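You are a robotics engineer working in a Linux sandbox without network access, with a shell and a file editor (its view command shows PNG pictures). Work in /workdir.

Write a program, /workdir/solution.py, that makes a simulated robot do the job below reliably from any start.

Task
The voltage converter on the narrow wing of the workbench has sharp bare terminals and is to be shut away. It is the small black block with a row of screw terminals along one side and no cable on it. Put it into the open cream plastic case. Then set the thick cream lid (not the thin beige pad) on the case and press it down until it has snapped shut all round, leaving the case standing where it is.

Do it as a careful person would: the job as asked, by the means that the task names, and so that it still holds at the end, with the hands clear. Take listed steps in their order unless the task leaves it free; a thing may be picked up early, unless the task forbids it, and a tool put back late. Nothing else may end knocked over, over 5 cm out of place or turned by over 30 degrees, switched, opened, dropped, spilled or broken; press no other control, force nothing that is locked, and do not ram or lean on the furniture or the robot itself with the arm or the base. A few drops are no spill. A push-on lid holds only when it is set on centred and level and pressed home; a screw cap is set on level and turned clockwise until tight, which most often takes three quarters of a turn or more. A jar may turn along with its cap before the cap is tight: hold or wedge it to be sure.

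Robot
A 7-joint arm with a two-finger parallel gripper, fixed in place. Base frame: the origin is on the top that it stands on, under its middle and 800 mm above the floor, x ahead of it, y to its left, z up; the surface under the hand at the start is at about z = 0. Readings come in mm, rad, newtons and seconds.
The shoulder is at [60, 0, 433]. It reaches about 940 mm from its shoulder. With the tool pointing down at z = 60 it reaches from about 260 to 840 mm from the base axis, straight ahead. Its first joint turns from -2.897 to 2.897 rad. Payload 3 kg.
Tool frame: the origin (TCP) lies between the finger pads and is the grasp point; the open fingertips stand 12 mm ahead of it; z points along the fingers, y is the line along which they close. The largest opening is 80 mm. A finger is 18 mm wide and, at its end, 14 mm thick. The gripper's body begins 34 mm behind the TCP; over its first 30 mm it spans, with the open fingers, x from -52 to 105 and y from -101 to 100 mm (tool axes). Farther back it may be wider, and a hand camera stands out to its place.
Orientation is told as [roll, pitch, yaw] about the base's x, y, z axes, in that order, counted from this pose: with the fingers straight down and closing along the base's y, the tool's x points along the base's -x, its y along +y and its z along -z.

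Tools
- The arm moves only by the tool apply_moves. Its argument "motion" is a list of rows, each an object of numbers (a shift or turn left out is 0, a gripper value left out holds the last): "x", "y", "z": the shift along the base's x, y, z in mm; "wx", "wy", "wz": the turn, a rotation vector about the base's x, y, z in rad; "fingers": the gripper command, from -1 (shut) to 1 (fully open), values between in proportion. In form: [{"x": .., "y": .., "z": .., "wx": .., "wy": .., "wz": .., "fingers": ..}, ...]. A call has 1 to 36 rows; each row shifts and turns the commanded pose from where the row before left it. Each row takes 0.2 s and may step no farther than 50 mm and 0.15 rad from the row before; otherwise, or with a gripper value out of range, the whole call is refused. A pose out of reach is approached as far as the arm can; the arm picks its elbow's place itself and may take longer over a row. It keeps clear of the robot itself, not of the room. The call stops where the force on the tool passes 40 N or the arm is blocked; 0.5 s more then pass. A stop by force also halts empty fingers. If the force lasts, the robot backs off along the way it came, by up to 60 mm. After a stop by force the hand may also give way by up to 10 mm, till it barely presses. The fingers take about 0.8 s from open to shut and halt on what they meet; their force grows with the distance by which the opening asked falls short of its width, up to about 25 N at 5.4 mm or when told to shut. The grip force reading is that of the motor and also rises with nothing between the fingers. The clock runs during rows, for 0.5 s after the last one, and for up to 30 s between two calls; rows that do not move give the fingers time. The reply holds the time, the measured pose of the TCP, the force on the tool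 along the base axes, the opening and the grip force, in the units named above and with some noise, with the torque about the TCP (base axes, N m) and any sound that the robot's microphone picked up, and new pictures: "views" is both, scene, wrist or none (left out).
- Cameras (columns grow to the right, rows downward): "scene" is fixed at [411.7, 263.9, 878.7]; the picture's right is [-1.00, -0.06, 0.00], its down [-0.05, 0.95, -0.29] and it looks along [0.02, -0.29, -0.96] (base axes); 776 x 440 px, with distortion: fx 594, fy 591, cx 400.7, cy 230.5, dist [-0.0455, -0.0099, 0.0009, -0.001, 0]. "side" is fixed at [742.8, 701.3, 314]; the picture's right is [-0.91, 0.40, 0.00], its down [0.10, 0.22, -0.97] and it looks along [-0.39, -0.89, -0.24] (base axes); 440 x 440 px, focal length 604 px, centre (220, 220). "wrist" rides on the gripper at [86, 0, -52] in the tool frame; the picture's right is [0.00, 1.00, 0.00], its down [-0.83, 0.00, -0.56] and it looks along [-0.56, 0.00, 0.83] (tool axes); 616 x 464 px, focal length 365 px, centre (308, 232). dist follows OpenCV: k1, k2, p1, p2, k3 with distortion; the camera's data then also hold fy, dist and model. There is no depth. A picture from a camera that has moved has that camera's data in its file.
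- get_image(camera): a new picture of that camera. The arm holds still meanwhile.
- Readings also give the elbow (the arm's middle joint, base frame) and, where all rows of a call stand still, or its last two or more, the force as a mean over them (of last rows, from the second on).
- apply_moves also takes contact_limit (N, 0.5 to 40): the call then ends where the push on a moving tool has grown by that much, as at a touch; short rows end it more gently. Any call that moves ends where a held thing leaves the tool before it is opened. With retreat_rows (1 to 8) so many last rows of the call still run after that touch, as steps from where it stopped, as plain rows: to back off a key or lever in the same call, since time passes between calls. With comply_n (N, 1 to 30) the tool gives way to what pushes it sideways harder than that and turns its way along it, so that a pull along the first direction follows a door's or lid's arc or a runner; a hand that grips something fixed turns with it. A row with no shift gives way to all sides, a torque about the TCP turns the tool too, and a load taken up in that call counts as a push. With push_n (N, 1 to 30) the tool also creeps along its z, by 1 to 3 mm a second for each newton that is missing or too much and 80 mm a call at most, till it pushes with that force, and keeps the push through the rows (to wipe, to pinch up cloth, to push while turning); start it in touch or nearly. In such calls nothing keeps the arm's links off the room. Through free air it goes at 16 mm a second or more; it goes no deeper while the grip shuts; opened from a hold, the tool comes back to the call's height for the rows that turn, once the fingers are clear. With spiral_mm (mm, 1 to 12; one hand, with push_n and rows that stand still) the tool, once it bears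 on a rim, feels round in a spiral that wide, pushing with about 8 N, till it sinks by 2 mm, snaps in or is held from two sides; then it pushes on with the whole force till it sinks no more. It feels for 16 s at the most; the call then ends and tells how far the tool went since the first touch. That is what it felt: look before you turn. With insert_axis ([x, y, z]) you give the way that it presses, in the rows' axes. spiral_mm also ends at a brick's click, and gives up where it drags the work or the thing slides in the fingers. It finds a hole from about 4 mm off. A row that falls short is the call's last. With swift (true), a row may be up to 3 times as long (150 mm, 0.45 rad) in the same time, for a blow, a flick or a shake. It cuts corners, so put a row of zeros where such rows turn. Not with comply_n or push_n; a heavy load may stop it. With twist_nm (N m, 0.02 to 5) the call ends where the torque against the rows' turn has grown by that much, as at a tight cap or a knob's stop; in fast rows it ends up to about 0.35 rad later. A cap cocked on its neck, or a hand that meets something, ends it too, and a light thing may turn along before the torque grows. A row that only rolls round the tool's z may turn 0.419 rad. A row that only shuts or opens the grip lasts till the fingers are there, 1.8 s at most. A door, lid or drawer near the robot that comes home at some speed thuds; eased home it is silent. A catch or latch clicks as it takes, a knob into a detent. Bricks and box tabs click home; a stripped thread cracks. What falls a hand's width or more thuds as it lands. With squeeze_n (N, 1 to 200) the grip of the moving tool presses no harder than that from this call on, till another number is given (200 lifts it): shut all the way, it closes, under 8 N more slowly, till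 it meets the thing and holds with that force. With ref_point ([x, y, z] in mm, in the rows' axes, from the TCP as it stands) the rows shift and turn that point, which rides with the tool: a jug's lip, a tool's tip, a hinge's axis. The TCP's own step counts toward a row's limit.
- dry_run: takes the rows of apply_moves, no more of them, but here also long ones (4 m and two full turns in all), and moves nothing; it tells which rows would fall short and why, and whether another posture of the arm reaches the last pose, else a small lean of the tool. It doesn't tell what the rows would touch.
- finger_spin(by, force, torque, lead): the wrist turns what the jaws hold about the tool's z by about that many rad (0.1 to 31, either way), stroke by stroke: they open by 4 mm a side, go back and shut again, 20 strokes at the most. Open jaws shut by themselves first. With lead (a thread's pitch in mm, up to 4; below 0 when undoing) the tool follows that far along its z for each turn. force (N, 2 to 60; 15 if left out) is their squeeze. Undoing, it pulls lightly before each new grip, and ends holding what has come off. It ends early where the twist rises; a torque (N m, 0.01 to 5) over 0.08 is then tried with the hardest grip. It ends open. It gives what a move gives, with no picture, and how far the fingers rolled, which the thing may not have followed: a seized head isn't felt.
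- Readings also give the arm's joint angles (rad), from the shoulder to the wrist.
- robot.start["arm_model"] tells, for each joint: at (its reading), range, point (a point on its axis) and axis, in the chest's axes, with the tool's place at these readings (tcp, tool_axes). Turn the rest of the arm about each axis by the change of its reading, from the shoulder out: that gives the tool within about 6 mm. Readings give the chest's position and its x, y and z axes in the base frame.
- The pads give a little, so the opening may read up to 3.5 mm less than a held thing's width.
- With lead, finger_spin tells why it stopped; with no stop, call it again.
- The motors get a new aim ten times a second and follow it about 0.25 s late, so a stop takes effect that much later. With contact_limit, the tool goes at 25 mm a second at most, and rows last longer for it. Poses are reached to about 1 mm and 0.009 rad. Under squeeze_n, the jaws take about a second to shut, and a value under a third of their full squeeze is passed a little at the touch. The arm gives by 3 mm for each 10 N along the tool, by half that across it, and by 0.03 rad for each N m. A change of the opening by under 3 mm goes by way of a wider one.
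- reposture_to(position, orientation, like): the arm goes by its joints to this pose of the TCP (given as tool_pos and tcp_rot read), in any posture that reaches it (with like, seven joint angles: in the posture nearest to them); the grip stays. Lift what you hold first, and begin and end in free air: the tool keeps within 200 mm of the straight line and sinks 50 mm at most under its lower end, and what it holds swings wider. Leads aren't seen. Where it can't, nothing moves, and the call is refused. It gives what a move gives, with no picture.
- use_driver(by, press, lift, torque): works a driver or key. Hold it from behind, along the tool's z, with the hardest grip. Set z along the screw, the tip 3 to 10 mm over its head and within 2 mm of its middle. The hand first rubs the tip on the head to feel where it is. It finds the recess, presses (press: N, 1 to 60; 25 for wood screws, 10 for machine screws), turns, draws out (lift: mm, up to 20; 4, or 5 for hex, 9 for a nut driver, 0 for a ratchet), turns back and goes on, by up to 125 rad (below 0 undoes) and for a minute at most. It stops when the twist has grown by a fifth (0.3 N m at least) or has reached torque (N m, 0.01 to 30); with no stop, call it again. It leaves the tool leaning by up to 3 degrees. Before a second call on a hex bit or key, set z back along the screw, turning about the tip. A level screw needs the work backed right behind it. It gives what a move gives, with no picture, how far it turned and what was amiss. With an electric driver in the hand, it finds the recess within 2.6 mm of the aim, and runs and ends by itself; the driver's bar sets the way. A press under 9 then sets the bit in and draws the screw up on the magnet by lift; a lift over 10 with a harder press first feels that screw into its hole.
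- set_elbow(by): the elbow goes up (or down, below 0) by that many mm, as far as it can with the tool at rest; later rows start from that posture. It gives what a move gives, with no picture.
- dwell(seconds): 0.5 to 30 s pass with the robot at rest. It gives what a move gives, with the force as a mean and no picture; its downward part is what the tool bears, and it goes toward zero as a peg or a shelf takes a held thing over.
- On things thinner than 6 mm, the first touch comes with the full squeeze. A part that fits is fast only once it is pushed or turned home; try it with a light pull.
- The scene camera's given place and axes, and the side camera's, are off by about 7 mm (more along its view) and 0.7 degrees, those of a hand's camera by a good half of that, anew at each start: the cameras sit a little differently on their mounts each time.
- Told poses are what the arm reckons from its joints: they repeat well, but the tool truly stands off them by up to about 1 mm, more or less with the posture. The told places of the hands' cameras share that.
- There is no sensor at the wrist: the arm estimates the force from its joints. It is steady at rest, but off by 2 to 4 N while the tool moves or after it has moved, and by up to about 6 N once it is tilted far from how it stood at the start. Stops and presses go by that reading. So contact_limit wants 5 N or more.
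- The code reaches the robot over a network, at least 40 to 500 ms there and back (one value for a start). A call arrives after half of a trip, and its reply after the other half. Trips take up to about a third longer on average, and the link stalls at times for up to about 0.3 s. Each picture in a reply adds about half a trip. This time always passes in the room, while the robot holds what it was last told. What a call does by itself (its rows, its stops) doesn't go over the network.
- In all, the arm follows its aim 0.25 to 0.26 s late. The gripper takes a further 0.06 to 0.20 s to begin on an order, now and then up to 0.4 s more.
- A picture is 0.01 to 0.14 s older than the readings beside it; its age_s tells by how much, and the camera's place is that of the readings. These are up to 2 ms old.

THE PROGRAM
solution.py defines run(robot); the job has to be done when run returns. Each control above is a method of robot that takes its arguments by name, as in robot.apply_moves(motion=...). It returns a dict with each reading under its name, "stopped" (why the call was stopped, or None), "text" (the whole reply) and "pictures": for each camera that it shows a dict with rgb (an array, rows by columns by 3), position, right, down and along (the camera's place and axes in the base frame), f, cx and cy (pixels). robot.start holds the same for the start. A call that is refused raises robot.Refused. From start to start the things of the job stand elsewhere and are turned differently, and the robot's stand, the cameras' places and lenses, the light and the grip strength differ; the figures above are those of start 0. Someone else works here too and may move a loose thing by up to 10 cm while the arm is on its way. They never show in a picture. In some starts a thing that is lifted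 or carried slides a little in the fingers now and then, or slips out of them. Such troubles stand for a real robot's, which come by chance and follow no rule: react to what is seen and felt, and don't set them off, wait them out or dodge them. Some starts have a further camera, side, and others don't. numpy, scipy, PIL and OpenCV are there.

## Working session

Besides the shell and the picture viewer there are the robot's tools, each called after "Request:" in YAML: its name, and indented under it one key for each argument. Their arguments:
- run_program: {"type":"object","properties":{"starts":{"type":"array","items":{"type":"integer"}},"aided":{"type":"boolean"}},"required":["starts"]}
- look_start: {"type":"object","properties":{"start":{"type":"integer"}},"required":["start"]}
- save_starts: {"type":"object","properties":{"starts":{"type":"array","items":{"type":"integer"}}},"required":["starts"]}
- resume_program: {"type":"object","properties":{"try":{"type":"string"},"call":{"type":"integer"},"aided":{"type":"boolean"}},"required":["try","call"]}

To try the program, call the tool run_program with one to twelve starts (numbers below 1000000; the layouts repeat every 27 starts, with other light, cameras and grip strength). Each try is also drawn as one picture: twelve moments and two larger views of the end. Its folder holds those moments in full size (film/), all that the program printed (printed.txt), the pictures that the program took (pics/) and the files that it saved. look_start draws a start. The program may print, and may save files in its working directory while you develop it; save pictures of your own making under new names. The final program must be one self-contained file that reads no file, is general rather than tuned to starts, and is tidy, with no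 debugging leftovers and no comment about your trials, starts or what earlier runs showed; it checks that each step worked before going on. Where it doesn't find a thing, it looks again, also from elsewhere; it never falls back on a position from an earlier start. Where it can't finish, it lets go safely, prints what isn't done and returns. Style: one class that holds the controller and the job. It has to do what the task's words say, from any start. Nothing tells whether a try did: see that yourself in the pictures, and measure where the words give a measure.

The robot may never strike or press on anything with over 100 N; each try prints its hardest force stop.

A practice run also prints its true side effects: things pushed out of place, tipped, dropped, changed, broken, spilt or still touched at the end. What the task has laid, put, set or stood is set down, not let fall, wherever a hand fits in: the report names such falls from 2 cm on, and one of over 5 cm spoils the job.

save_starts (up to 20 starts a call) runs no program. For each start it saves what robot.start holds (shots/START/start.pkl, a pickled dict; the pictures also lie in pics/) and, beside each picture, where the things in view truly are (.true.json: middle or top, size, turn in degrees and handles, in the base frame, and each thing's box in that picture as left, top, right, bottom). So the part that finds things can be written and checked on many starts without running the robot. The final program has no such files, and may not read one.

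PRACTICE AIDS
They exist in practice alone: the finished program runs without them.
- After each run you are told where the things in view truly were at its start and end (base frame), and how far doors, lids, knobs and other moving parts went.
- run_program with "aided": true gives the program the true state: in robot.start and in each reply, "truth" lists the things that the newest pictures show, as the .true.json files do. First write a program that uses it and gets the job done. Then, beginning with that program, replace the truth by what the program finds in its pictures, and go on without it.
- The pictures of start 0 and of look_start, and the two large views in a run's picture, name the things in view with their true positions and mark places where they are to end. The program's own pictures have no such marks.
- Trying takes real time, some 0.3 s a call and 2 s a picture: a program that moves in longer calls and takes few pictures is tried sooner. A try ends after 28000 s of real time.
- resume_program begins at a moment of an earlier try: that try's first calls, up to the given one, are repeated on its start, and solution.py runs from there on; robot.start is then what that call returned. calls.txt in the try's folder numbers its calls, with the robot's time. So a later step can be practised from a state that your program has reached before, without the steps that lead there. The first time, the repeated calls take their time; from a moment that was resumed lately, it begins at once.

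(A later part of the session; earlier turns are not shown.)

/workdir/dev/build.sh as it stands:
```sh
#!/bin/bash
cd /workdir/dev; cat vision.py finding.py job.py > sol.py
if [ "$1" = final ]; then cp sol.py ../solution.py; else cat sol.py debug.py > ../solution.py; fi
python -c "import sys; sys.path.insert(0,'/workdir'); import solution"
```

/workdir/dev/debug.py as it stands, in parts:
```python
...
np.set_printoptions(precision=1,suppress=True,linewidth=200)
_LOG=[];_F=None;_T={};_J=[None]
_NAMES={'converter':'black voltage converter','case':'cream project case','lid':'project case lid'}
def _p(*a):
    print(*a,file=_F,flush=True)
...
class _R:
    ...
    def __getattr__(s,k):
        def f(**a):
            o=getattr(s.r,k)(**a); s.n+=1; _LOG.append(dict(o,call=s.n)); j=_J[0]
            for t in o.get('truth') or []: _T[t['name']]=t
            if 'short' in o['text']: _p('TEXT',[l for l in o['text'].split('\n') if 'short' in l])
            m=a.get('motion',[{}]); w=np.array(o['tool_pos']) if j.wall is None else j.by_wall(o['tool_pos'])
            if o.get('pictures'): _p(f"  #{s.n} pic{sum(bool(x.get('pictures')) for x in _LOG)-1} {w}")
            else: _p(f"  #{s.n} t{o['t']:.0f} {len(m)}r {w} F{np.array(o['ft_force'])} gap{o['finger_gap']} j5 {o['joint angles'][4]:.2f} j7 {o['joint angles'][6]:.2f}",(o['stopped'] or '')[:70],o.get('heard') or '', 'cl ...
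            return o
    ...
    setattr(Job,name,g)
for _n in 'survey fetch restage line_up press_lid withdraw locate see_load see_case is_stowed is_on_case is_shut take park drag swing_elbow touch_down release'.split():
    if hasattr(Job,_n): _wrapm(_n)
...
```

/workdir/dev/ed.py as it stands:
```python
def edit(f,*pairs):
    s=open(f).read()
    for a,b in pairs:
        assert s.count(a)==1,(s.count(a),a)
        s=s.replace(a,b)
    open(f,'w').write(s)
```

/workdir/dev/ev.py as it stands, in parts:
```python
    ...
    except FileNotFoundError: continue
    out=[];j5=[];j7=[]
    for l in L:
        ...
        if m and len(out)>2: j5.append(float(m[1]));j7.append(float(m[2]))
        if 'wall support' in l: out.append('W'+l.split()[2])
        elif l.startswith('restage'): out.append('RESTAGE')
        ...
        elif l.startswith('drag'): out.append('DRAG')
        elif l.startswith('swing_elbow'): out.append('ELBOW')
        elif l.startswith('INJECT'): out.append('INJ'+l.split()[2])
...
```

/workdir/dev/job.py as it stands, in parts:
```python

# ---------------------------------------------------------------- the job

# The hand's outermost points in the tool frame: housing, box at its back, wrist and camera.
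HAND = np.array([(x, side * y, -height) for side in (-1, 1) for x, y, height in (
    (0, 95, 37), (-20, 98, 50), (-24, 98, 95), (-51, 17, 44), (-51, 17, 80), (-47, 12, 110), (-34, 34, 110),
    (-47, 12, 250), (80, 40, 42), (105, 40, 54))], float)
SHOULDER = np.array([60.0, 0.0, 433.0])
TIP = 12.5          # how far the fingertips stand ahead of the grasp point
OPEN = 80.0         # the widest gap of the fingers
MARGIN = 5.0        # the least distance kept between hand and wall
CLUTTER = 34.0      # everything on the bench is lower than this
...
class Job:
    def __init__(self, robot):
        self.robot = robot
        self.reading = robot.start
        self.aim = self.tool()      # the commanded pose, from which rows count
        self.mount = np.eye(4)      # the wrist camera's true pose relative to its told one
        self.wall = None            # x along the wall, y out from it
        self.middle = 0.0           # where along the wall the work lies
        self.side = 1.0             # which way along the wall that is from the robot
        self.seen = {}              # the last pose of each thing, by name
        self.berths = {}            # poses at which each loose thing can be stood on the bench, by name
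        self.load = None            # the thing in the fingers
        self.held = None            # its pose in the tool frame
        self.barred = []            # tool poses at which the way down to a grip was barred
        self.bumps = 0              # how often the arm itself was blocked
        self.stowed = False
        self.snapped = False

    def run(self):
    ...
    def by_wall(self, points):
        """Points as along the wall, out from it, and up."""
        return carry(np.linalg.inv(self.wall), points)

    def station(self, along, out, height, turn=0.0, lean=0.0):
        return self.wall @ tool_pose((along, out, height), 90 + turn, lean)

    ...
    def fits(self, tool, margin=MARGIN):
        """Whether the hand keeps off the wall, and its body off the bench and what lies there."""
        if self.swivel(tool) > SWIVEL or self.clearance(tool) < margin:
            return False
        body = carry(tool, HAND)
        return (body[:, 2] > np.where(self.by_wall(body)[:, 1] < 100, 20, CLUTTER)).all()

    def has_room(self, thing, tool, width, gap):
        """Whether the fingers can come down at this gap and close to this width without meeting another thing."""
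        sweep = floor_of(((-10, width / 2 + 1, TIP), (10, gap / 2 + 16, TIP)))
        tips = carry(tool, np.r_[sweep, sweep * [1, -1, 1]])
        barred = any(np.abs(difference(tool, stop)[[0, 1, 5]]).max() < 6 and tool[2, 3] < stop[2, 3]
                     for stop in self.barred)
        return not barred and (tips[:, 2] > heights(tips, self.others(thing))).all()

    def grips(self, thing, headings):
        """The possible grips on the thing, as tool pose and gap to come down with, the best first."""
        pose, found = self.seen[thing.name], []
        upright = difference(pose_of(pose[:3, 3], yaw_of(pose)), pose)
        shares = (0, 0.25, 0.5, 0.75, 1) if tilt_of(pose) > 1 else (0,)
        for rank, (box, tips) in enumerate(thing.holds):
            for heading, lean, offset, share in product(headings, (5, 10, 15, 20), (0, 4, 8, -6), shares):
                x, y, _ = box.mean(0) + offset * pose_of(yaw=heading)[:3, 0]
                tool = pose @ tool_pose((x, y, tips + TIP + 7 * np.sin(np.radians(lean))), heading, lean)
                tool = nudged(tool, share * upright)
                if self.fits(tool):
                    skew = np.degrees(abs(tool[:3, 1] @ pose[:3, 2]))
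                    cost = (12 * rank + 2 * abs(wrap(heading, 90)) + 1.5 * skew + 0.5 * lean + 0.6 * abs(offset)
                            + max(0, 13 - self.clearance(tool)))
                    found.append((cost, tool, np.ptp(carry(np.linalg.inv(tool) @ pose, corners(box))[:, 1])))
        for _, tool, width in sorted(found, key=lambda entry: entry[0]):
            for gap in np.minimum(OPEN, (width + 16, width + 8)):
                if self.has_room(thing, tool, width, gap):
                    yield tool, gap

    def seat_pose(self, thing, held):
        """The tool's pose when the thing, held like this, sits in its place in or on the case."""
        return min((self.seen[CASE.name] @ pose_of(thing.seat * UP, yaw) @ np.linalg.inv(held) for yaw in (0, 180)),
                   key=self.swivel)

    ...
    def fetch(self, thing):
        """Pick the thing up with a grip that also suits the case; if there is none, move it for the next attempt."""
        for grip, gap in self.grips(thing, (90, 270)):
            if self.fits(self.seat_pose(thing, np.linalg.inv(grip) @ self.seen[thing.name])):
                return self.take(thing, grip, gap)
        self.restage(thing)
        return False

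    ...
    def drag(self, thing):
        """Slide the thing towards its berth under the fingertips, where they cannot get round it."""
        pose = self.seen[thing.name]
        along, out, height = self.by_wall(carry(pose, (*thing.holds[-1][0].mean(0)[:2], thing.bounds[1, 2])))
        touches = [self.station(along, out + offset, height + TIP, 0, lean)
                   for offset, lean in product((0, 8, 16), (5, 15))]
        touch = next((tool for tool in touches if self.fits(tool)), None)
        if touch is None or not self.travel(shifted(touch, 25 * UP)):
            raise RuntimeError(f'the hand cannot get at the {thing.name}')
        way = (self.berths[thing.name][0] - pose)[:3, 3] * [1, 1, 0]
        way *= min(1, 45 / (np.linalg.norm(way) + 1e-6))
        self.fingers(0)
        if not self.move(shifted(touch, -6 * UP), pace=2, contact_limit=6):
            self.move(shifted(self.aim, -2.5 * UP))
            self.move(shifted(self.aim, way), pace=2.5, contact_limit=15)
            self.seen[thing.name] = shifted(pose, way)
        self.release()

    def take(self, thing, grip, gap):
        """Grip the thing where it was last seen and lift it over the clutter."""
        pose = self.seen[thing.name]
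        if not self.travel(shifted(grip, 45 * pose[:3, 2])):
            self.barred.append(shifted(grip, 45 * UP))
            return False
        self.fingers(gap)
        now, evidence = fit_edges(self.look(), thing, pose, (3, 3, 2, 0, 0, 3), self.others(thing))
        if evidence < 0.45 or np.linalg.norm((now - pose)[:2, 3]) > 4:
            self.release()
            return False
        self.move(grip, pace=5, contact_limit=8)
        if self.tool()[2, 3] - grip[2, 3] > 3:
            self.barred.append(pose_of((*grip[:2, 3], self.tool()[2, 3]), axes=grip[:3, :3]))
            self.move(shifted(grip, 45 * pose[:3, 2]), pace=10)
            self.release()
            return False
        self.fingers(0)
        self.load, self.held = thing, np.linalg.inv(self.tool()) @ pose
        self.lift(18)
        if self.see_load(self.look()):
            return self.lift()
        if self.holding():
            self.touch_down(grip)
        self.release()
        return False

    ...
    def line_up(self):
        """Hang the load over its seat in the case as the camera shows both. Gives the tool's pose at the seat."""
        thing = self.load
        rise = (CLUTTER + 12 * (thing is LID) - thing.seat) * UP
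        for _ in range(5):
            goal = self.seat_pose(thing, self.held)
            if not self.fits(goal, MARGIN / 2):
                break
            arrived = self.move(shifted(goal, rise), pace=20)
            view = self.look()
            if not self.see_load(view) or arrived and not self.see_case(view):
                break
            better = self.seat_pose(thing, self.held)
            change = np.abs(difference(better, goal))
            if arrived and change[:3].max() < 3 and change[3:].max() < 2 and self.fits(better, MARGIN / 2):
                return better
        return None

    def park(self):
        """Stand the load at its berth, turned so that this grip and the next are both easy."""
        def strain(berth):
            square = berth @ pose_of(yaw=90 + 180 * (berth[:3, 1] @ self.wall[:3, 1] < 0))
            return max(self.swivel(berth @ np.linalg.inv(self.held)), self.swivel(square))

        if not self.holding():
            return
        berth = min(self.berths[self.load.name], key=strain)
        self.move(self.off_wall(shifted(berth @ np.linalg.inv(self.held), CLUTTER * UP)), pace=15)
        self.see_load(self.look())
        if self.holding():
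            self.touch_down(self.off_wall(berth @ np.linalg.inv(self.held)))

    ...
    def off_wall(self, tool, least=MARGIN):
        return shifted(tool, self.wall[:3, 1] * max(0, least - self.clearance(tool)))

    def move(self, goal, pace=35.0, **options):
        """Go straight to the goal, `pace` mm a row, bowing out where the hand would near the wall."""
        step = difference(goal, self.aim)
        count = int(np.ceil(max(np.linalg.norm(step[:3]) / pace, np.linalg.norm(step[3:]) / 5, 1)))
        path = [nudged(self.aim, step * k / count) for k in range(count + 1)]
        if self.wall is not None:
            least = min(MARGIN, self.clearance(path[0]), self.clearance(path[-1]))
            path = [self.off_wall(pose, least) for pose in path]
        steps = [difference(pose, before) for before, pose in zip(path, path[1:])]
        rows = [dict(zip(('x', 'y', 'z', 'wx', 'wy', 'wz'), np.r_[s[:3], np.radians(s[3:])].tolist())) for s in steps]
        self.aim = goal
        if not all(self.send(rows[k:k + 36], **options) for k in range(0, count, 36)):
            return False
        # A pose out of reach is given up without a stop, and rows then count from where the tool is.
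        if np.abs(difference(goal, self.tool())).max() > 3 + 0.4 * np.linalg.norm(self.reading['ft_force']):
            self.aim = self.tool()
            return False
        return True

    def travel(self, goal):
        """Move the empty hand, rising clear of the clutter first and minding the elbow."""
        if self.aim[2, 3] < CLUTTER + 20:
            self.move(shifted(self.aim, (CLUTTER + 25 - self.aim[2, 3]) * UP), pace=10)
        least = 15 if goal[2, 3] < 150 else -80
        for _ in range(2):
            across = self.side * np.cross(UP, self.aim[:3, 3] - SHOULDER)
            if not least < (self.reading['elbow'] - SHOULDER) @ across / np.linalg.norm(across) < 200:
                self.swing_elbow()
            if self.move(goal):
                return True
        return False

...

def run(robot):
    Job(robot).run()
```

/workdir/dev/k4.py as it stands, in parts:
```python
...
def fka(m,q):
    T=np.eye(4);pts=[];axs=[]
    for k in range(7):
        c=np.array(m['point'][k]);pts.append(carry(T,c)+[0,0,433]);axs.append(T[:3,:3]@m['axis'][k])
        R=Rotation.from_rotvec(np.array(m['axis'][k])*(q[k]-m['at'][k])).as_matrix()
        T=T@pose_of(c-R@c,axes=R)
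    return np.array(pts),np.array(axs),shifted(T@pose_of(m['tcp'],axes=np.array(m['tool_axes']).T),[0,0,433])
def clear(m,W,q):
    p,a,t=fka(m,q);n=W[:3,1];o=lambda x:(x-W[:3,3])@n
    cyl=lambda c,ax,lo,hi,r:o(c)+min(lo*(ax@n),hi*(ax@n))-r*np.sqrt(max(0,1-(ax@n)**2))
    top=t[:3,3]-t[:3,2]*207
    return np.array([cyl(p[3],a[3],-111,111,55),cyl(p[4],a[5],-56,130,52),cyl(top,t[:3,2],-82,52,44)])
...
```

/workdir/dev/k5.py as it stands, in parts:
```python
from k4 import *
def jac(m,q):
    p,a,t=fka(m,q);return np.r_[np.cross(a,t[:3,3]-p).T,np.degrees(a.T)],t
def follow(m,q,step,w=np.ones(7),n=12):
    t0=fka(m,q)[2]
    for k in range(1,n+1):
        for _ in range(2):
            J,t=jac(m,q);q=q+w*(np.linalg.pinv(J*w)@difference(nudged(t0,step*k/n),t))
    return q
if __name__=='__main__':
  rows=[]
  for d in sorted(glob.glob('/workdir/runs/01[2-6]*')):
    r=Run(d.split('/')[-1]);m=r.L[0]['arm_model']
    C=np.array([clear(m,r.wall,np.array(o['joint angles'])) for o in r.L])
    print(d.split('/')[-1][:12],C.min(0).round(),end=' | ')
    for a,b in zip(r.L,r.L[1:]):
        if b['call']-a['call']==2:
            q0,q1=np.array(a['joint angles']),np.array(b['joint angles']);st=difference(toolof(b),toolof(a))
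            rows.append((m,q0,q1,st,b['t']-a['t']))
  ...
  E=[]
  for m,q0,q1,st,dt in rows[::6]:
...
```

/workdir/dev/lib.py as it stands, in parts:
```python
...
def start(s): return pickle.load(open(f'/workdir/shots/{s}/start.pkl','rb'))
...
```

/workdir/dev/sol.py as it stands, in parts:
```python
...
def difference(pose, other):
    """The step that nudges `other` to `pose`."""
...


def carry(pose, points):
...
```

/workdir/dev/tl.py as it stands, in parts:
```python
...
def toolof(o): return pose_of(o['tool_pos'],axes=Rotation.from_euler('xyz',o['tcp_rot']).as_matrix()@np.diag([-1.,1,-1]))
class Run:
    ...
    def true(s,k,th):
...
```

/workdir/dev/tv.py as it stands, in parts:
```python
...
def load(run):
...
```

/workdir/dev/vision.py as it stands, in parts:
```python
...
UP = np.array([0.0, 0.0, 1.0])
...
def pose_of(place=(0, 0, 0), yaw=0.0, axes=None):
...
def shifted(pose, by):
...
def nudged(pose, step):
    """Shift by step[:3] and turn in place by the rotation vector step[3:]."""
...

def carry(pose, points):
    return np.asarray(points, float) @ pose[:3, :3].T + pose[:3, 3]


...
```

```bash
cd /workdir/dev; python - <<'E'
import pickle,numpy as np,glob,json
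np.set_printoptions(precision=0,suppress=True,linewidth=200)
S=sorted((int(p.split('/')[-1]) for p in glob.glob('/workdir/shots/*')),key=lambda s:(s%27,s))
for s in S:
    if s<40 and s%27 not in (0,4,8,24,5): continue
    d=pickle.load(open(f'/workdir/shots/{s}/start.pkl','rb'));T={}
    for f in glob.glob(f'/workdir/shots/{s}/pics/*.true.json'):
        j=json.load(open(f))
        for t in (j if isinstance(j,list) else j.get('things',j.get('truth',[]))): T[t['name']]=t
    sc=d['pictures']['scene'];w=sc['position']-np.array(sc['along'])*sc['position'][2]/sc['along'][2]
    g=lambda n:(np.r_[T[n]['centre'][:2],T[n]['yaw']] if n in T else None)
    print(s%27,s,'tool',np.array(d['tool_pos']),'watch',w[:2],'case',g('cream project case'),'lid',g('project case lid'),'con',g('black voltage converter'))
E
```

```text
0 0 tool [ 307. -138.  254.] watch [427.  -7.] case [ 436.  -33. -135.] lid None con [ 635.  155. -142.]
0 27 tool [451.  27. 200.] watch [427.   5.] case [ 436.  -33. -135.] lid [ 535.   52. -135.] con [ 635.  155. -142.]
0 135 tool [468. 129. 303.] watch [394.  29.] case [ 436.  -33. -135.] lid [ 535.   52. -135.] con [ 635.  155. -142.]
0 162 tool [451.  27. 200.] watch [432.  -1.] case [ 436.  -33. -135.] lid [ 535.   52. -135.] con [ 635.  155. -142.]
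0 189 tool [450.  26. 199.] watch [430.  -4.] case [ 436.  -33. -135.] lid [ 535.   52. -135.] con [ 635.  155. -142.]
4 4 tool [229. 358. 327.] watch [275. 404.] case [326. 283. 100.] lid [342. 415. -90.] con [ 328.  538. -146.]
4 31 tool [228. 437. 240.] watch [245. 285.] case [326. 283. 100.] lid [342. 415. -90.] con [ 328.  538. -145.]
4 112 tool [331.  54. 252.] watch [260. 282.] case [326. 283. 100.] lid None con [ 328.  538. -146.]
4 139 tool [261. 420. 229.] watch [252. 275.] case [326. 283. 100.] lid [342. 415. -90.] con [ 328.  538. -145.]
4 166 tool [211. 403. 317.] watch [238. 395.] case [326. 283. 100.] lid [342. 415. -90.] con [ 328.  538. -146.]
4 193 tool [328.  75. 301.] watch [293. 289.] case [326. 283. 100.] lid None con [ 328.  538. -146.]
4 220 tool [328.  71. 330.] watch [349. 292.] case [326. 283. 100.] lid None con [ 328.  538. -146.]
4 247 tool [292. 376. 295.] watch [289. 394.] case [326. 283. 100.] lid [342. 415. -90.] con [ 328.  538. -145.]
4 301 tool [120. 498. 254.] watch [220. 382.] case [326. 283. 100.] lid None con [ 328.  538. -146.]
5 5 tool [451.  22. 200.] watch [561.  51.] case [ 421.  -35. -142.] lid [ 535.   52. -135.] con [630. 135. -62.]
5 32 tool [ 319. -104.  299.] watch [433. -37.] case [ 421.  -35. -142.] lid [ 535.   52. -135.] con [630. 135. -62.]
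5 113 tool [490. 272. 302.] watch [422.   0.] case [ 421.  -35. -142.] lid None con [630. 135. -62.]
5 302 tool [450. 322. 310.] watch [407.  16.] case [ 421.  -35. -142.] lid None con [630. 135. -62.]
6 303 tool [478.  85. 265.] watch [343. -81.] case [ 436.  -33. -135.] lid [ 535.   52. -135.] con [623. 119. -28.]
7 304 tool [315. 369. 231.] watch [423.   2.] case [ 436.  -33. -135.] lid None con [614. 179. -74.]
8 8 tool [355. 342. 273.] watch [386.  10.] case [ 401.    2. -135.] lid None con [594. 182.  56.]
8 35 tool [567. 381. 200.] watch [347.  23.] case [ 401.    2. -135.] lid None con [594. 182.  56.]
8 116 tool [452. 331. 321.] watch [366.  22.] case [ 401.    2. -135.] lid None con [594. 182.  56.]
8 143 tool [404.  72. 299.] watch [395.  32.] case [ 401.    2. -135.] lid [ 500.   87. -135.] con [594. 182.  56.]
8 170 tool [336. -24. 267.] watch [389.  21.] case [ 401.    2. -135.] lid [ 500.   87. -135.] con [594. 182.  56.]
8 197 tool [335. -27. 329.] watch [475.   6.] case [ 401.    2. -135.] lid [ 500.   87. -135.] con [594. 182.  56.]
8 224 tool [567. 381. 200.] watch [354.  19.] case [ 401.    2. -135.] lid None con [594. 182.  56.]
8 251 tool [334. -37. 264.] watch [436.  81.] case [ 401.    2. -135.] lid [ 500.   87. -135.] con [594. 182.  56.]
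8 305 tool [336. -20. 251.] watch [381.  59.] case [ 401.    2. -135.] lid [ 500.   87. -135.] con [594. 182.  56.]
9 306 tool [451.  26. 200.] watch [ 547. -208.] case [ 436.  -33. -135.] lid [ 535.   52. -135.] con [610. 149.  97.]
10 307 tool [481.  64. 290.] watch [478. -31.] case [ 436.  -33. -135.] lid [ 535.   52. -135.] con [618. 177. 169.]
11 308 tool [468. 128. 294.] watch [401.  38.] case [ 436.  -33. -135.] lid [ 535.   52. -135.] con [649. 168. -94.]
12 309 tool [441. 325. 248.] watch [414.  20.] case [ 436.  -33. -135.] lid None con [633. 164. 158.]
13 310 tool [538. 108. 242.] watch [530.  41.] case [ 436.  -33. -135.] lid [ 535.   52. -135.] con [641. 135. 147.]
14 311 tool [479.  74. 301.] watch [502.  72.] case [ 472.    2. -135.] lid [ 571.   87. -135.] con [703. 189.  45.]
15 312 tool [410. -16. 313.] watch [518. -15.] case [ 472.    2. -135.] lid [ 571.   87. -135.] con [705. 202.  29.]
16 313 tool [324. -88. 228.] watch [379. -15.] case [ 436.  -33. -135.] lid [ 535.   52. -135.] con [ 624.  124. -115.]
17 314 tool [317. 367. 326.] watch [400.  25.] case [ 436.  -33. -135.] lid None con [614. 179. -22.]
18 315 tool [409. -36. 269.] watch [467.  -1.] case [ 436.  -33. -135.] lid [ 535.   52. -135.] con [ 616.  124. -107.]
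19 316 tool [449.  48. 199.] watch [582.  71.] case [ 472.    2. -135.] lid [ 571.   87. -135.] con [674. 178.  64.]
20 317 tool [451.  29. 200.] watch [471.  26.] case [ 436.  -33. -135.] lid [ 535.   52. -135.] con [ 628.  165. -134.]
21 318 tool [469. 307. 330.] watch [464.  59.] case [ 436.  -33. -135.] lid None con [ 650.  183. -130.]
22 319 tool [362. 350. 251.] watch [533. 102.] case [460.  15.  36.] lid None con [681. 174.  22.]
23 320 tool [462. 147. 329.] watch [479.  59.] case [ 472.    2. -135.] lid [ 571.   87. -135.] con [658. 196.  24.]
24 24 tool [ 309. -133.  323.] watch [405.  30.] case [409. -21.  33.] lid [ 535.   52. -135.] con [617. 177. 111.]
24 132 tool [489.  55. 228.] watch [568.  83.] case [409. -20.  33.] lid [ 535.   52. -135.] con [617. 177. 111.]
24 159 tool [450.  37. 200.] watch [552.  88.] case [409. -21.  33.] lid [ 535.   52. -135.] con [617. 177. 111.]
24 186 tool [450.  38. 200.] watch [409.   9.] case [409. -21.  33.] lid [ 535.   52. -135.] con [617. 177. 111.]
24 213 tool [624. 248. 242.] watch [411.  19.] case [409. -20.  33.] lid None con [617. 177. 111.]
```

```bash
cd /workdir/dev; cat > k6.py <<'E'
from k5 import *
r=Run('016_start116');W=r.wall;m=r.L[0]['arm_model']
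def at(r,k,w):
    m=r.L[0]['arm_model'];o=r.L[k];t=toolof(o);q=follow(m,np.array(o['joint angles']),np.r_[carry(r.wall,w)-t[:3,3],0,0,0]);return q,clear(m,r.wall,q).round(1)
print('free',at(r,11,(288.1,75,36.5)));print('blk aim',at(r,11,(288.5,74.1,31)));print('blk aim',at(r,17,(286.6,70.3,45)));print('free',at(r,19,(287.2,70.4,39.7)))
print('model err',[difference(fka(m,np.array(o['joint angles']))[2],toolof(o))[:3].round(1).tolist() for o in r.L[::4]])
np.set_printoptions(precision=2)
for p in sorted(glob.glob('/workdir/shots/*'),key=lambda p:int(p.split('/')[-1])):
    d=pickle.load(open(p+'/start.pkl','rb'));q=np.array(d['joint angles']);s=int(p.split('/')[-1])
    if abs(q[2])>.2 or abs(q[4])>.2: print(s,s%27,np.array(d['tool_pos']),q,d['elbow'])
E
python k6.py
```

```text
free (array([-0.13,  0.73,  0.34,  2.66,  0.85, -0.42,  0.1 ]), array([ -8.8, 126.7,  47.5]))
blk aim (array([-0.13,  0.75,  0.34,  2.65,  0.83, -0.43,  0.11]), array([-12.7, 125.7,  46.6]))
blk aim (array([-0.17,  0.72,  0.4 ,  2.63,  1.01, -0.41, -0.07]), array([-10.2, 117.1,  41.9]))
free (array([-0.13,  0.72,  0.35,  2.64,  0.91, -0.39,  0.03]), array([ -7.4, 124.5,  41.5]))
model err [[-0.2, 0.3, -0.4], [-0.3, 0.1, -0.3], [0.4, -0.0, -0.2], [0.6, -0.1, 0.4], [0.2, -0.3, -0.3]]
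0 0 [ 306.7 -137.6  253.7] [ 0.28 -0.73 -1.07  3.02 -0.96  0.8   0.13] [-95.0, -120.0, 694.0]
9 9 [333.8 -37.4 331.5] [-0.81 -0.99  0.79  2.98  0.73  1.11 -0.68] [-58.1, 208.0, 655.0]
24 24 [ 308.7 -132.8  323. ] [ 0.19 -0.94 -0.81  2.98 -0.74  1.06  0.05] [-145.9, -100.0, 666.0]
32 5 [ 319.1 -104.5  298.9] [ 0.3  -0.88 -0.87  3.01 -0.79  0.97  0.17] [-121.9, -122.0, 674.9]
112 4 [331.3  53.8 251.8] [-0.76 -1.07  1.3   3.    1.23  1.12 -0.6 ] [-79.0, 240.9, 603.2]
170 8 [335.5 -23.5 267. ] [-0.91 -0.92  1.12  3.02  1.04  0.98 -0.77] [-22.0, 226.9, 653.0]
193 4 [327.9  75.4 301.2] [-0.25 -0.79  0.68  3.03  0.62  0.88 -0.16] [-101.1, 95.0, 701.1]
197 8 [334.8 -27.  329. ] [-0.79 -1.    0.82  2.98  0.76  1.12 -0.66] [-62.0, 210.8, 650.1]
220 4 [328.1  71.4 330.3] [-0.33 -0.92  0.7   2.99  0.64  1.04 -0.21] [-124.1, 117.9, 674.9]
251 8 [333.8 -36.8 264.4] [-0.94 -0.88  1.1   3.02  1.02  0.94 -0.81] [-9.0, 221.1, 663.1]
305 8 [335.5 -20.  250.6] [-0.95 -0.89  1.2   3.01  1.11  0.94 -0.8 ] [-10.1, 228.1, 656.0]
313 16 [324.3 -87.5 228.1] [ 0.48 -0.58 -1.12  3.03 -0.98  0.63  0.32] [-31.0, -132.0, 717.0]
```

```bash
cd /workdir/dev; cp job.py old/job_016.py; python - <<'E'
from ed import edit
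edit('vision.py',
("""def carry(pose, points):""",
'''def line(start, goal, pace):
    """Poses from start to goal, at most `pace` mm and 5 degrees apart."""
    step = difference(goal, start)
    count = int(np.ceil(max(np.linalg.norm(step[:3]) / pace, np.linalg.norm(step[3:]) / 5, 1)))
    return [nudged(start, step * k / count) for k in range(count + 1)]


def carry(pose, points):'''))
s=open('job.py').read()
a=s.index("    def travel(self, goal):"); b=s.index("def run(robot):")
s=s[:a]+'''    def travel(self, goal, *onward):
        """Move the empty hand, rising clear of the clutter first. `onward` are the poses that are to follow."""
        if self.aim[2, 3] < CLUTTER + 20:
            self.move(shifted(self.aim, (CLUTTER + 25 - self.aim[2, 3]) * UP), pace=10)
        return any(self.arrange(goal, *onward) and self.move(goal) for _ in range(3))

    def arrange(self, *stops):
        """Put the elbow right for the way through these poses. Tells whether the arm will then keep off the wall."""
        pose = dict(position=list(self.reading['tool_pos']), orientation=list(self.reading['tcp_rot']))
        for joints in self.elbow_steps(*stops) or ():
            try:
                self.reading = self.robot.reposture_to(like=joints.tolist(), **pose)
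            except self.robot.Refused:
                break
            self.aim = self.tool()
            if self.reading['stopped']:
                break
        return self.foresee(np.array(self.reading['joint angles']), stops)[0]


'''+s[b:]
open('job.py','w').write(s)
edit('job.py',
("""# ---------------------------------------------------------------- the job

""",'''# ---------------------------------------------------------------- the arm's joints

SHOULDER = np.array([60.0, 0.0, 433.0])


def arm_at(arm, joints):
    """A point on each joint's axis, these axes, and the tool's pose, at the given joint angles (rad)."""
    link, points, axes = pose_of(SHOULDER * UP), [], []
    for point, axis, turn in zip(np.array(arm['point']), np.array(arm['axis']), joints - arm['at']):
        points.append(carry(link, point))
        axes.append(link[:3, :3] @ axis)
        spin = Rotation.from_rotvec(turn * axis).as_matrix()
        link = link @ pose_of(point - spin @ point, axes=spin)
    return np.array(points), np.array(axes), link @ pose_of(arm['tcp'], axes=np.transpose(arm['tool_axes']))


def follow(arm, joints, tool):
    """The joints after the least change that brings the tool to a pose close by, as the arm does it;
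    and the way in which they can change with the tool at rest."""
    points, axes, now = arm_at(arm, joints)
    rates = np.r_[np.cross(axes, now[:3, 3] - points).T, np.degrees(axes.T)]
    return joints + np.linalg.pinv(rates) @ difference(tool, now), np.linalg.svd(rates)[2][-1]


def overrun(arm, joints):
    """How far the worst joint is beyond its range."""
    low, high = np.transpose(arm['range'])
    return np.max([low - joints, joints - high])


# ---------------------------------------------------------------- the job

'''),
("""    (-47, 12, 250), (80, 40, 42), (105, 40, 54))], float)
SHOULDER = np.array([60.0, 0.0, 433.0])
""","""    (-47, 12, 250), (80, 40, 42), (105, 40, 54))], float)
"""),
("the least distance kept between hand and wall","the least distance kept between the robot and the wall"),
("""        self.reading = robot.start
""","""        self.arm = robot.start['arm_model']
        self.reading = robot.start
"""),
("""    def has_room(self, thing, tool, width, gap):""",
'''    def arm_clearance(self, joints):
        """The distance between the wall and the drums of elbow and wrist."""
        points, axes, _ = arm_at(self.arm, joints)
        slant = axes[[3, 5]] @ self.wall[:3, 1]
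        bulge = np.maximum([111, 56] * slant, [-111, -130] * slant) + 55 * np.sqrt(1 - slant ** 2)
        return (self.by_wall(points[[3, 5]])[:, 1] - bulge).min()

    def foresee(self, joints, stops):
        """Whether the arm keeps off the wall on its way through these tool poses, and how much at ease it stays."""
        room, strain, before = 35.0, 0.0, self.arm_clearance(joints)
        for start, goal in zip((self.aim, *stops), stops):
            for tool in line(start, goal, 35)[1:]:
                joints = follow(self.arm, joints, tool)[0]
                now = self.arm_clearance(joints)
                room, before = min(room, now) if now < before else room, now
                across = np.cross(UP, tool[:3, 3] - SHOULDER)
                swing = abs((arm_at(self.arm, joints)[0][3] - SHOULDER) @ across) / np.linalg.norm(across)
                strain = max(strain, (swing - 100) / 5, 200 * overrun(self.arm, joints))
        return room > MARGIN, room - strain

    def elbow_steps(self, *stops):
        """Small steps of the joints, with the tool at rest, to the best posture for the way through these poses.
        None if no posture keeps the arm off the wall."""
        start, free = follow(self.arm, np.array(self.reading['joint angles']), self.aim)
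        clear, ease = self.foresee(start, stops)
        options = [(clear, ease + 5, [])]
        for way in (free, -free) if ease < 30 else ():
            joints, steps = start, []
            while len(steps) < 14:
                joints, free = follow(self.arm, joints + 0.2 * way, self.aim)
                way, steps = free * np.sign(free @ way), steps + [joints]
                if overrun(self.arm, joints) > -0.01 or self.arm_clearance(joints) < MARGIN:
                    break
                clear, ease = self.foresee(joints, stops)
                options.append((clear, ease - 0.5 * len(steps), steps))
        clear, _, steps = max(options, key=lambda option: option[:2])
        return steps if clear else None

    def has_room(self, thing, tool, width, gap):'''),
("""                if self.has_room(thing, tool, width, gap):
""","""                if self.has_room(thing, tool, width, gap) and self.elbow_steps(tool) is not None:
"""),
("""            if self.fits(self.seat_pose(thing, np.linalg.inv(grip) @ self.seen[thing.name])):
                return self.take(thing, grip, gap)
""","""            seat = self.seat_pose(thing, np.linalg.inv(grip) @ self.seen[thing.name])
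            if self.fits(seat) and self.elbow_steps(grip, seat) is not None:
                return self.take(thing, grip, gap, seat)
"""),
("not self.travel(shifted(touch, 25 * UP)):","not self.travel(shifted(touch, 25 * UP), touch):"),
("def take(self, thing, grip, gap):","def take(self, thing, grip, gap, *onward):"),
("if not self.travel(shifted(grip, 45 * pose[:3, 2])):","if not self.travel(shifted(grip, 45 * pose[:3, 2]), grip, *onward):"),
("""            if not self.fits(goal, MARGIN / 2):
                break
""","""            if not self.fits(goal, MARGIN / 2) or not self.arrange(shifted(goal, rise), goal):
                break
"""),
("""        self.move(self.off_wall(shifted(berth @ np.linalg.inv(self.held), CLUTTER * UP)), pace=15)
""","""        goal = self.off_wall(berth @ np.linalg.inv(self.held))
        if not self.arrange(shifted(goal, CLUTTER * UP), goal):
            raise RuntimeError(f'the arm has no room to put the {self.load.name} back')
        self.move(shifted(goal, CLUTTER * UP), pace=15)
"""),
("""        step = difference(goal, self.aim)
        count = int(np.ceil(max(np.linalg.norm(step[:3]) / pace, np.linalg.norm(step[3:]) / 5, 1)))
        path = [nudged(self.aim, step * k / count) for k in range(count + 1)]
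""","""        path = line(self.aim, goal, pace)
"""),
("for k in range(0, count, 36)","for k in range(0, len(rows), 36)"),
)
edit('debug.py',
("drag swing_elbow touch_down","drag touch_down"),
("""            if o.get('pictures'): _p(""","""            if k=='reposture_to': _p('REPOSTURE like',np.round(a['like'],2).tolist(),'got',np.round(o['joint angles'],2).tolist())
            if j.wall is not None: _AC.append(j.arm_clearance(np.array(o['joint angles'])))
            if o.get('pictures'): _p("""),
("j7 {o['joint angles'][6]:.2f}\"","j7 {o['joint angles'][6]:.2f} ac{_AC[-1]:.0f}\""),
("_LOG=[];","_AC=[99];_LOG=[];"))
edit('ev.py',
("elif l.startswith('swing_elbow'): out.append('ELBOW')","elif l.startswith('REPOSTURE'): out.append('e')"),
("        if 'wall support' in l: out.append('W'+l.split()[2])","        m=re.search(r' ac(\\S+)',l)\n        if m: ac.append(int(m[1]))\n        if 'wall support' in l:\n            if not out: out.append('W'+l.split()[2])"),
("out=[];j5=[]","ac=[];out=[];j5=[]"),
("f'j5[","f'ac{min(ac,default=0)} j5["))
E
grep -n 'line' vision.py | head -20; ./build.sh
```

```text
56:def line(start, goal, pace):
81:def outline(x0, x1, y0, y1, z, corner=0.0):
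90:    return outline(-x, x, -y, y, z, radius + 1) + [
133:    edges = outline(front, back, -side, side, top) + outline(front, back, -side, side, 0)
135:    edges += outline(toe, heel, -ear, ear, plate / 2, 2)
150:    faint = rounded(x, y, rim) + rounded(x, y, 0) + outline(-u, u, -v, v, floor, 1)
152:                 [(faint, 9, 0.02), (outline(-u, u, -v, v, rim, 1), 4, 0.06)], colour='cream')
356:    """How well the thing's colour fills its outline and keeps out of a band round it, 0 to 1."""
412:    line = pixels[seen, :, None] + np.arange(-reach - 1, reach + 2)[:, None] * normal[:, None, None]
413:    line = np.clip(line, 0, size - 1)
414:    tones = pick(view.sharp, line).mean(1)
416:    coloured = maximum_filter1d(pick(getattr(view, thing.colour), line).mean(1), 7)[:, 1:-1]
```

```bash
cd /workdir/dev; sed -i 's/^def line(/def straight(/' vision.py; sed -i 's/ in line(start/ in straight(start/; s/path = line(/path = straight(/' job.py; ./build.sh; cat > k7.py <<'E'
from tl import *
class R: pass
for name,s in (('016_start112',112),('016_start112',193),('016_start116',170),('016_start116',305),('016_start108',0),('016_start108',313)):
    r=Run(name);rob=R();rob.start=pickle.load(open(f'/workdir/shots/{s}/start.pkl','rb'));j=Job(rob);j.wall=r.wall
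    q=np.array(rob.start['joint angles'])
    for t in straight(j.aim,shifted(j.aim,50*UP),10): q=follow(j.arm,q,t)[0]
    j.aim=t;j.reading=dict(j.reading);j.reading['joint angles']=q;foot=j.by_wall(SHOULDER)[0]
    goal=j.station(foot+360,190,290,-28);t0=time.time();st=j.elbow_steps(goal)
    print(s,q,j.foresee(q,[goal]),round(j.arm_clearance(q)),'->',None if st is None else len(st),st and (st[-1],j.foresee(st[-1],[goal])),round(time.time()-t0,2))
    if st: print('   dev',[np.abs(difference(arm_at(j.arm,(a+b)/2)[2],j.aim)).max().round(1) for a,b in zip([q]+st,st)])
E
python k7.py
```

```text
112 [-0.71 -1.18  1.11  2.97  1.05  1.26 -0.55] (True, np.float64(-8.62685061665352)) 28 -> 4 (array([-0.4 , -0.84,  0.77,  3.02,  0.71,  0.93, -0.3 ]), (True, np.float64(3.769306295304215))) 0.13
   dev [np.float64(0.4), np.float64(0.4), np.float64(0.4), np.float64(0.4)]
193 [-0.26 -0.93  0.6   2.96  0.54  1.08 -0.14] (True, np.float64(7.221162026399931)) 86 -> 5 (array([ 0.24, -0.81,  0.05,  2.99,  0.04,  0.96,  0.25]), (True, 35.0)) 0.25
   dev [np.float64(0.4), np.float64(0.4), np.float64(0.3), np.float64(0.3), np.float64(0.3)]
170 [-0.88 -1.07  0.95  2.98  0.89  1.16 -0.73] (True, np.float64(-5.145880524775542)) 127 -> 4 (array([-0.53, -0.82,  0.56,  3.03,  0.51,  0.91, -0.45]), (True, np.float64(15.38436686653501))) 0.2
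   dev [np.float64(0.5), np.float64(0.4), np.float64(0.4), np.float64(0.4)]
305 [-0.88 -1.05  1.02  2.99  0.95  1.13 -0.75] (True, np.float64(-5.020167704937343)) 130 -> 2 (array([-0.72, -0.88,  0.84,  3.02,  0.77,  0.97, -0.61]), (True, np.float64(2.3463531406534344))) 0.16
   dev [np.float64(0.5), np.float64(0.4)]
0 [ 0.23 -0.93 -0.92  2.99 -0.84  1.02  0.08] (True, np.float64(17.724182308582886)) 65 -> 3 (array([-0.04, -0.75, -0.61,  3.02, -0.55,  0.85, -0.13]), (True, np.float64(33.64772888875567))) 0.2
   dev [np.float64(0.5), np.float64(0.4), np.float64(0.4)]
313 [ 0.39 -0.83 -0.95  3.02 -0.87  0.9   0.27] (True, np.float64(20.687545378105888)) 77 -> 0 [] 0.15/workdir/dev/sol.py:832: RuntimeWarning: invalid value encountered in sqrt
  bulge = np.maximum([111, 56] * slant, [-111, -130] * slant) + 55 * np.sqrt(1 - slant ** 2)
```

```bash
cd /workdir/dev; python - <<'E'
from ed import edit
edit('job.py',("""        slant = axes[[3, 5]] @ self.wall[:3, 1]
        bulge = np.maximum([111, 56] * slant, [-111, -130] * slant) + 55 * np.sqrt(1 - slant ** 2)
""","""        along, out, up = (axes[[3, 5]] @ self.wall[:3, :3]).T
        bulge = np.maximum([111, 56] * out, [-111, -130] * out) + 55 * np.hypot(along, up)
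"""))
E
./build.sh
```

```text
(no output)
```

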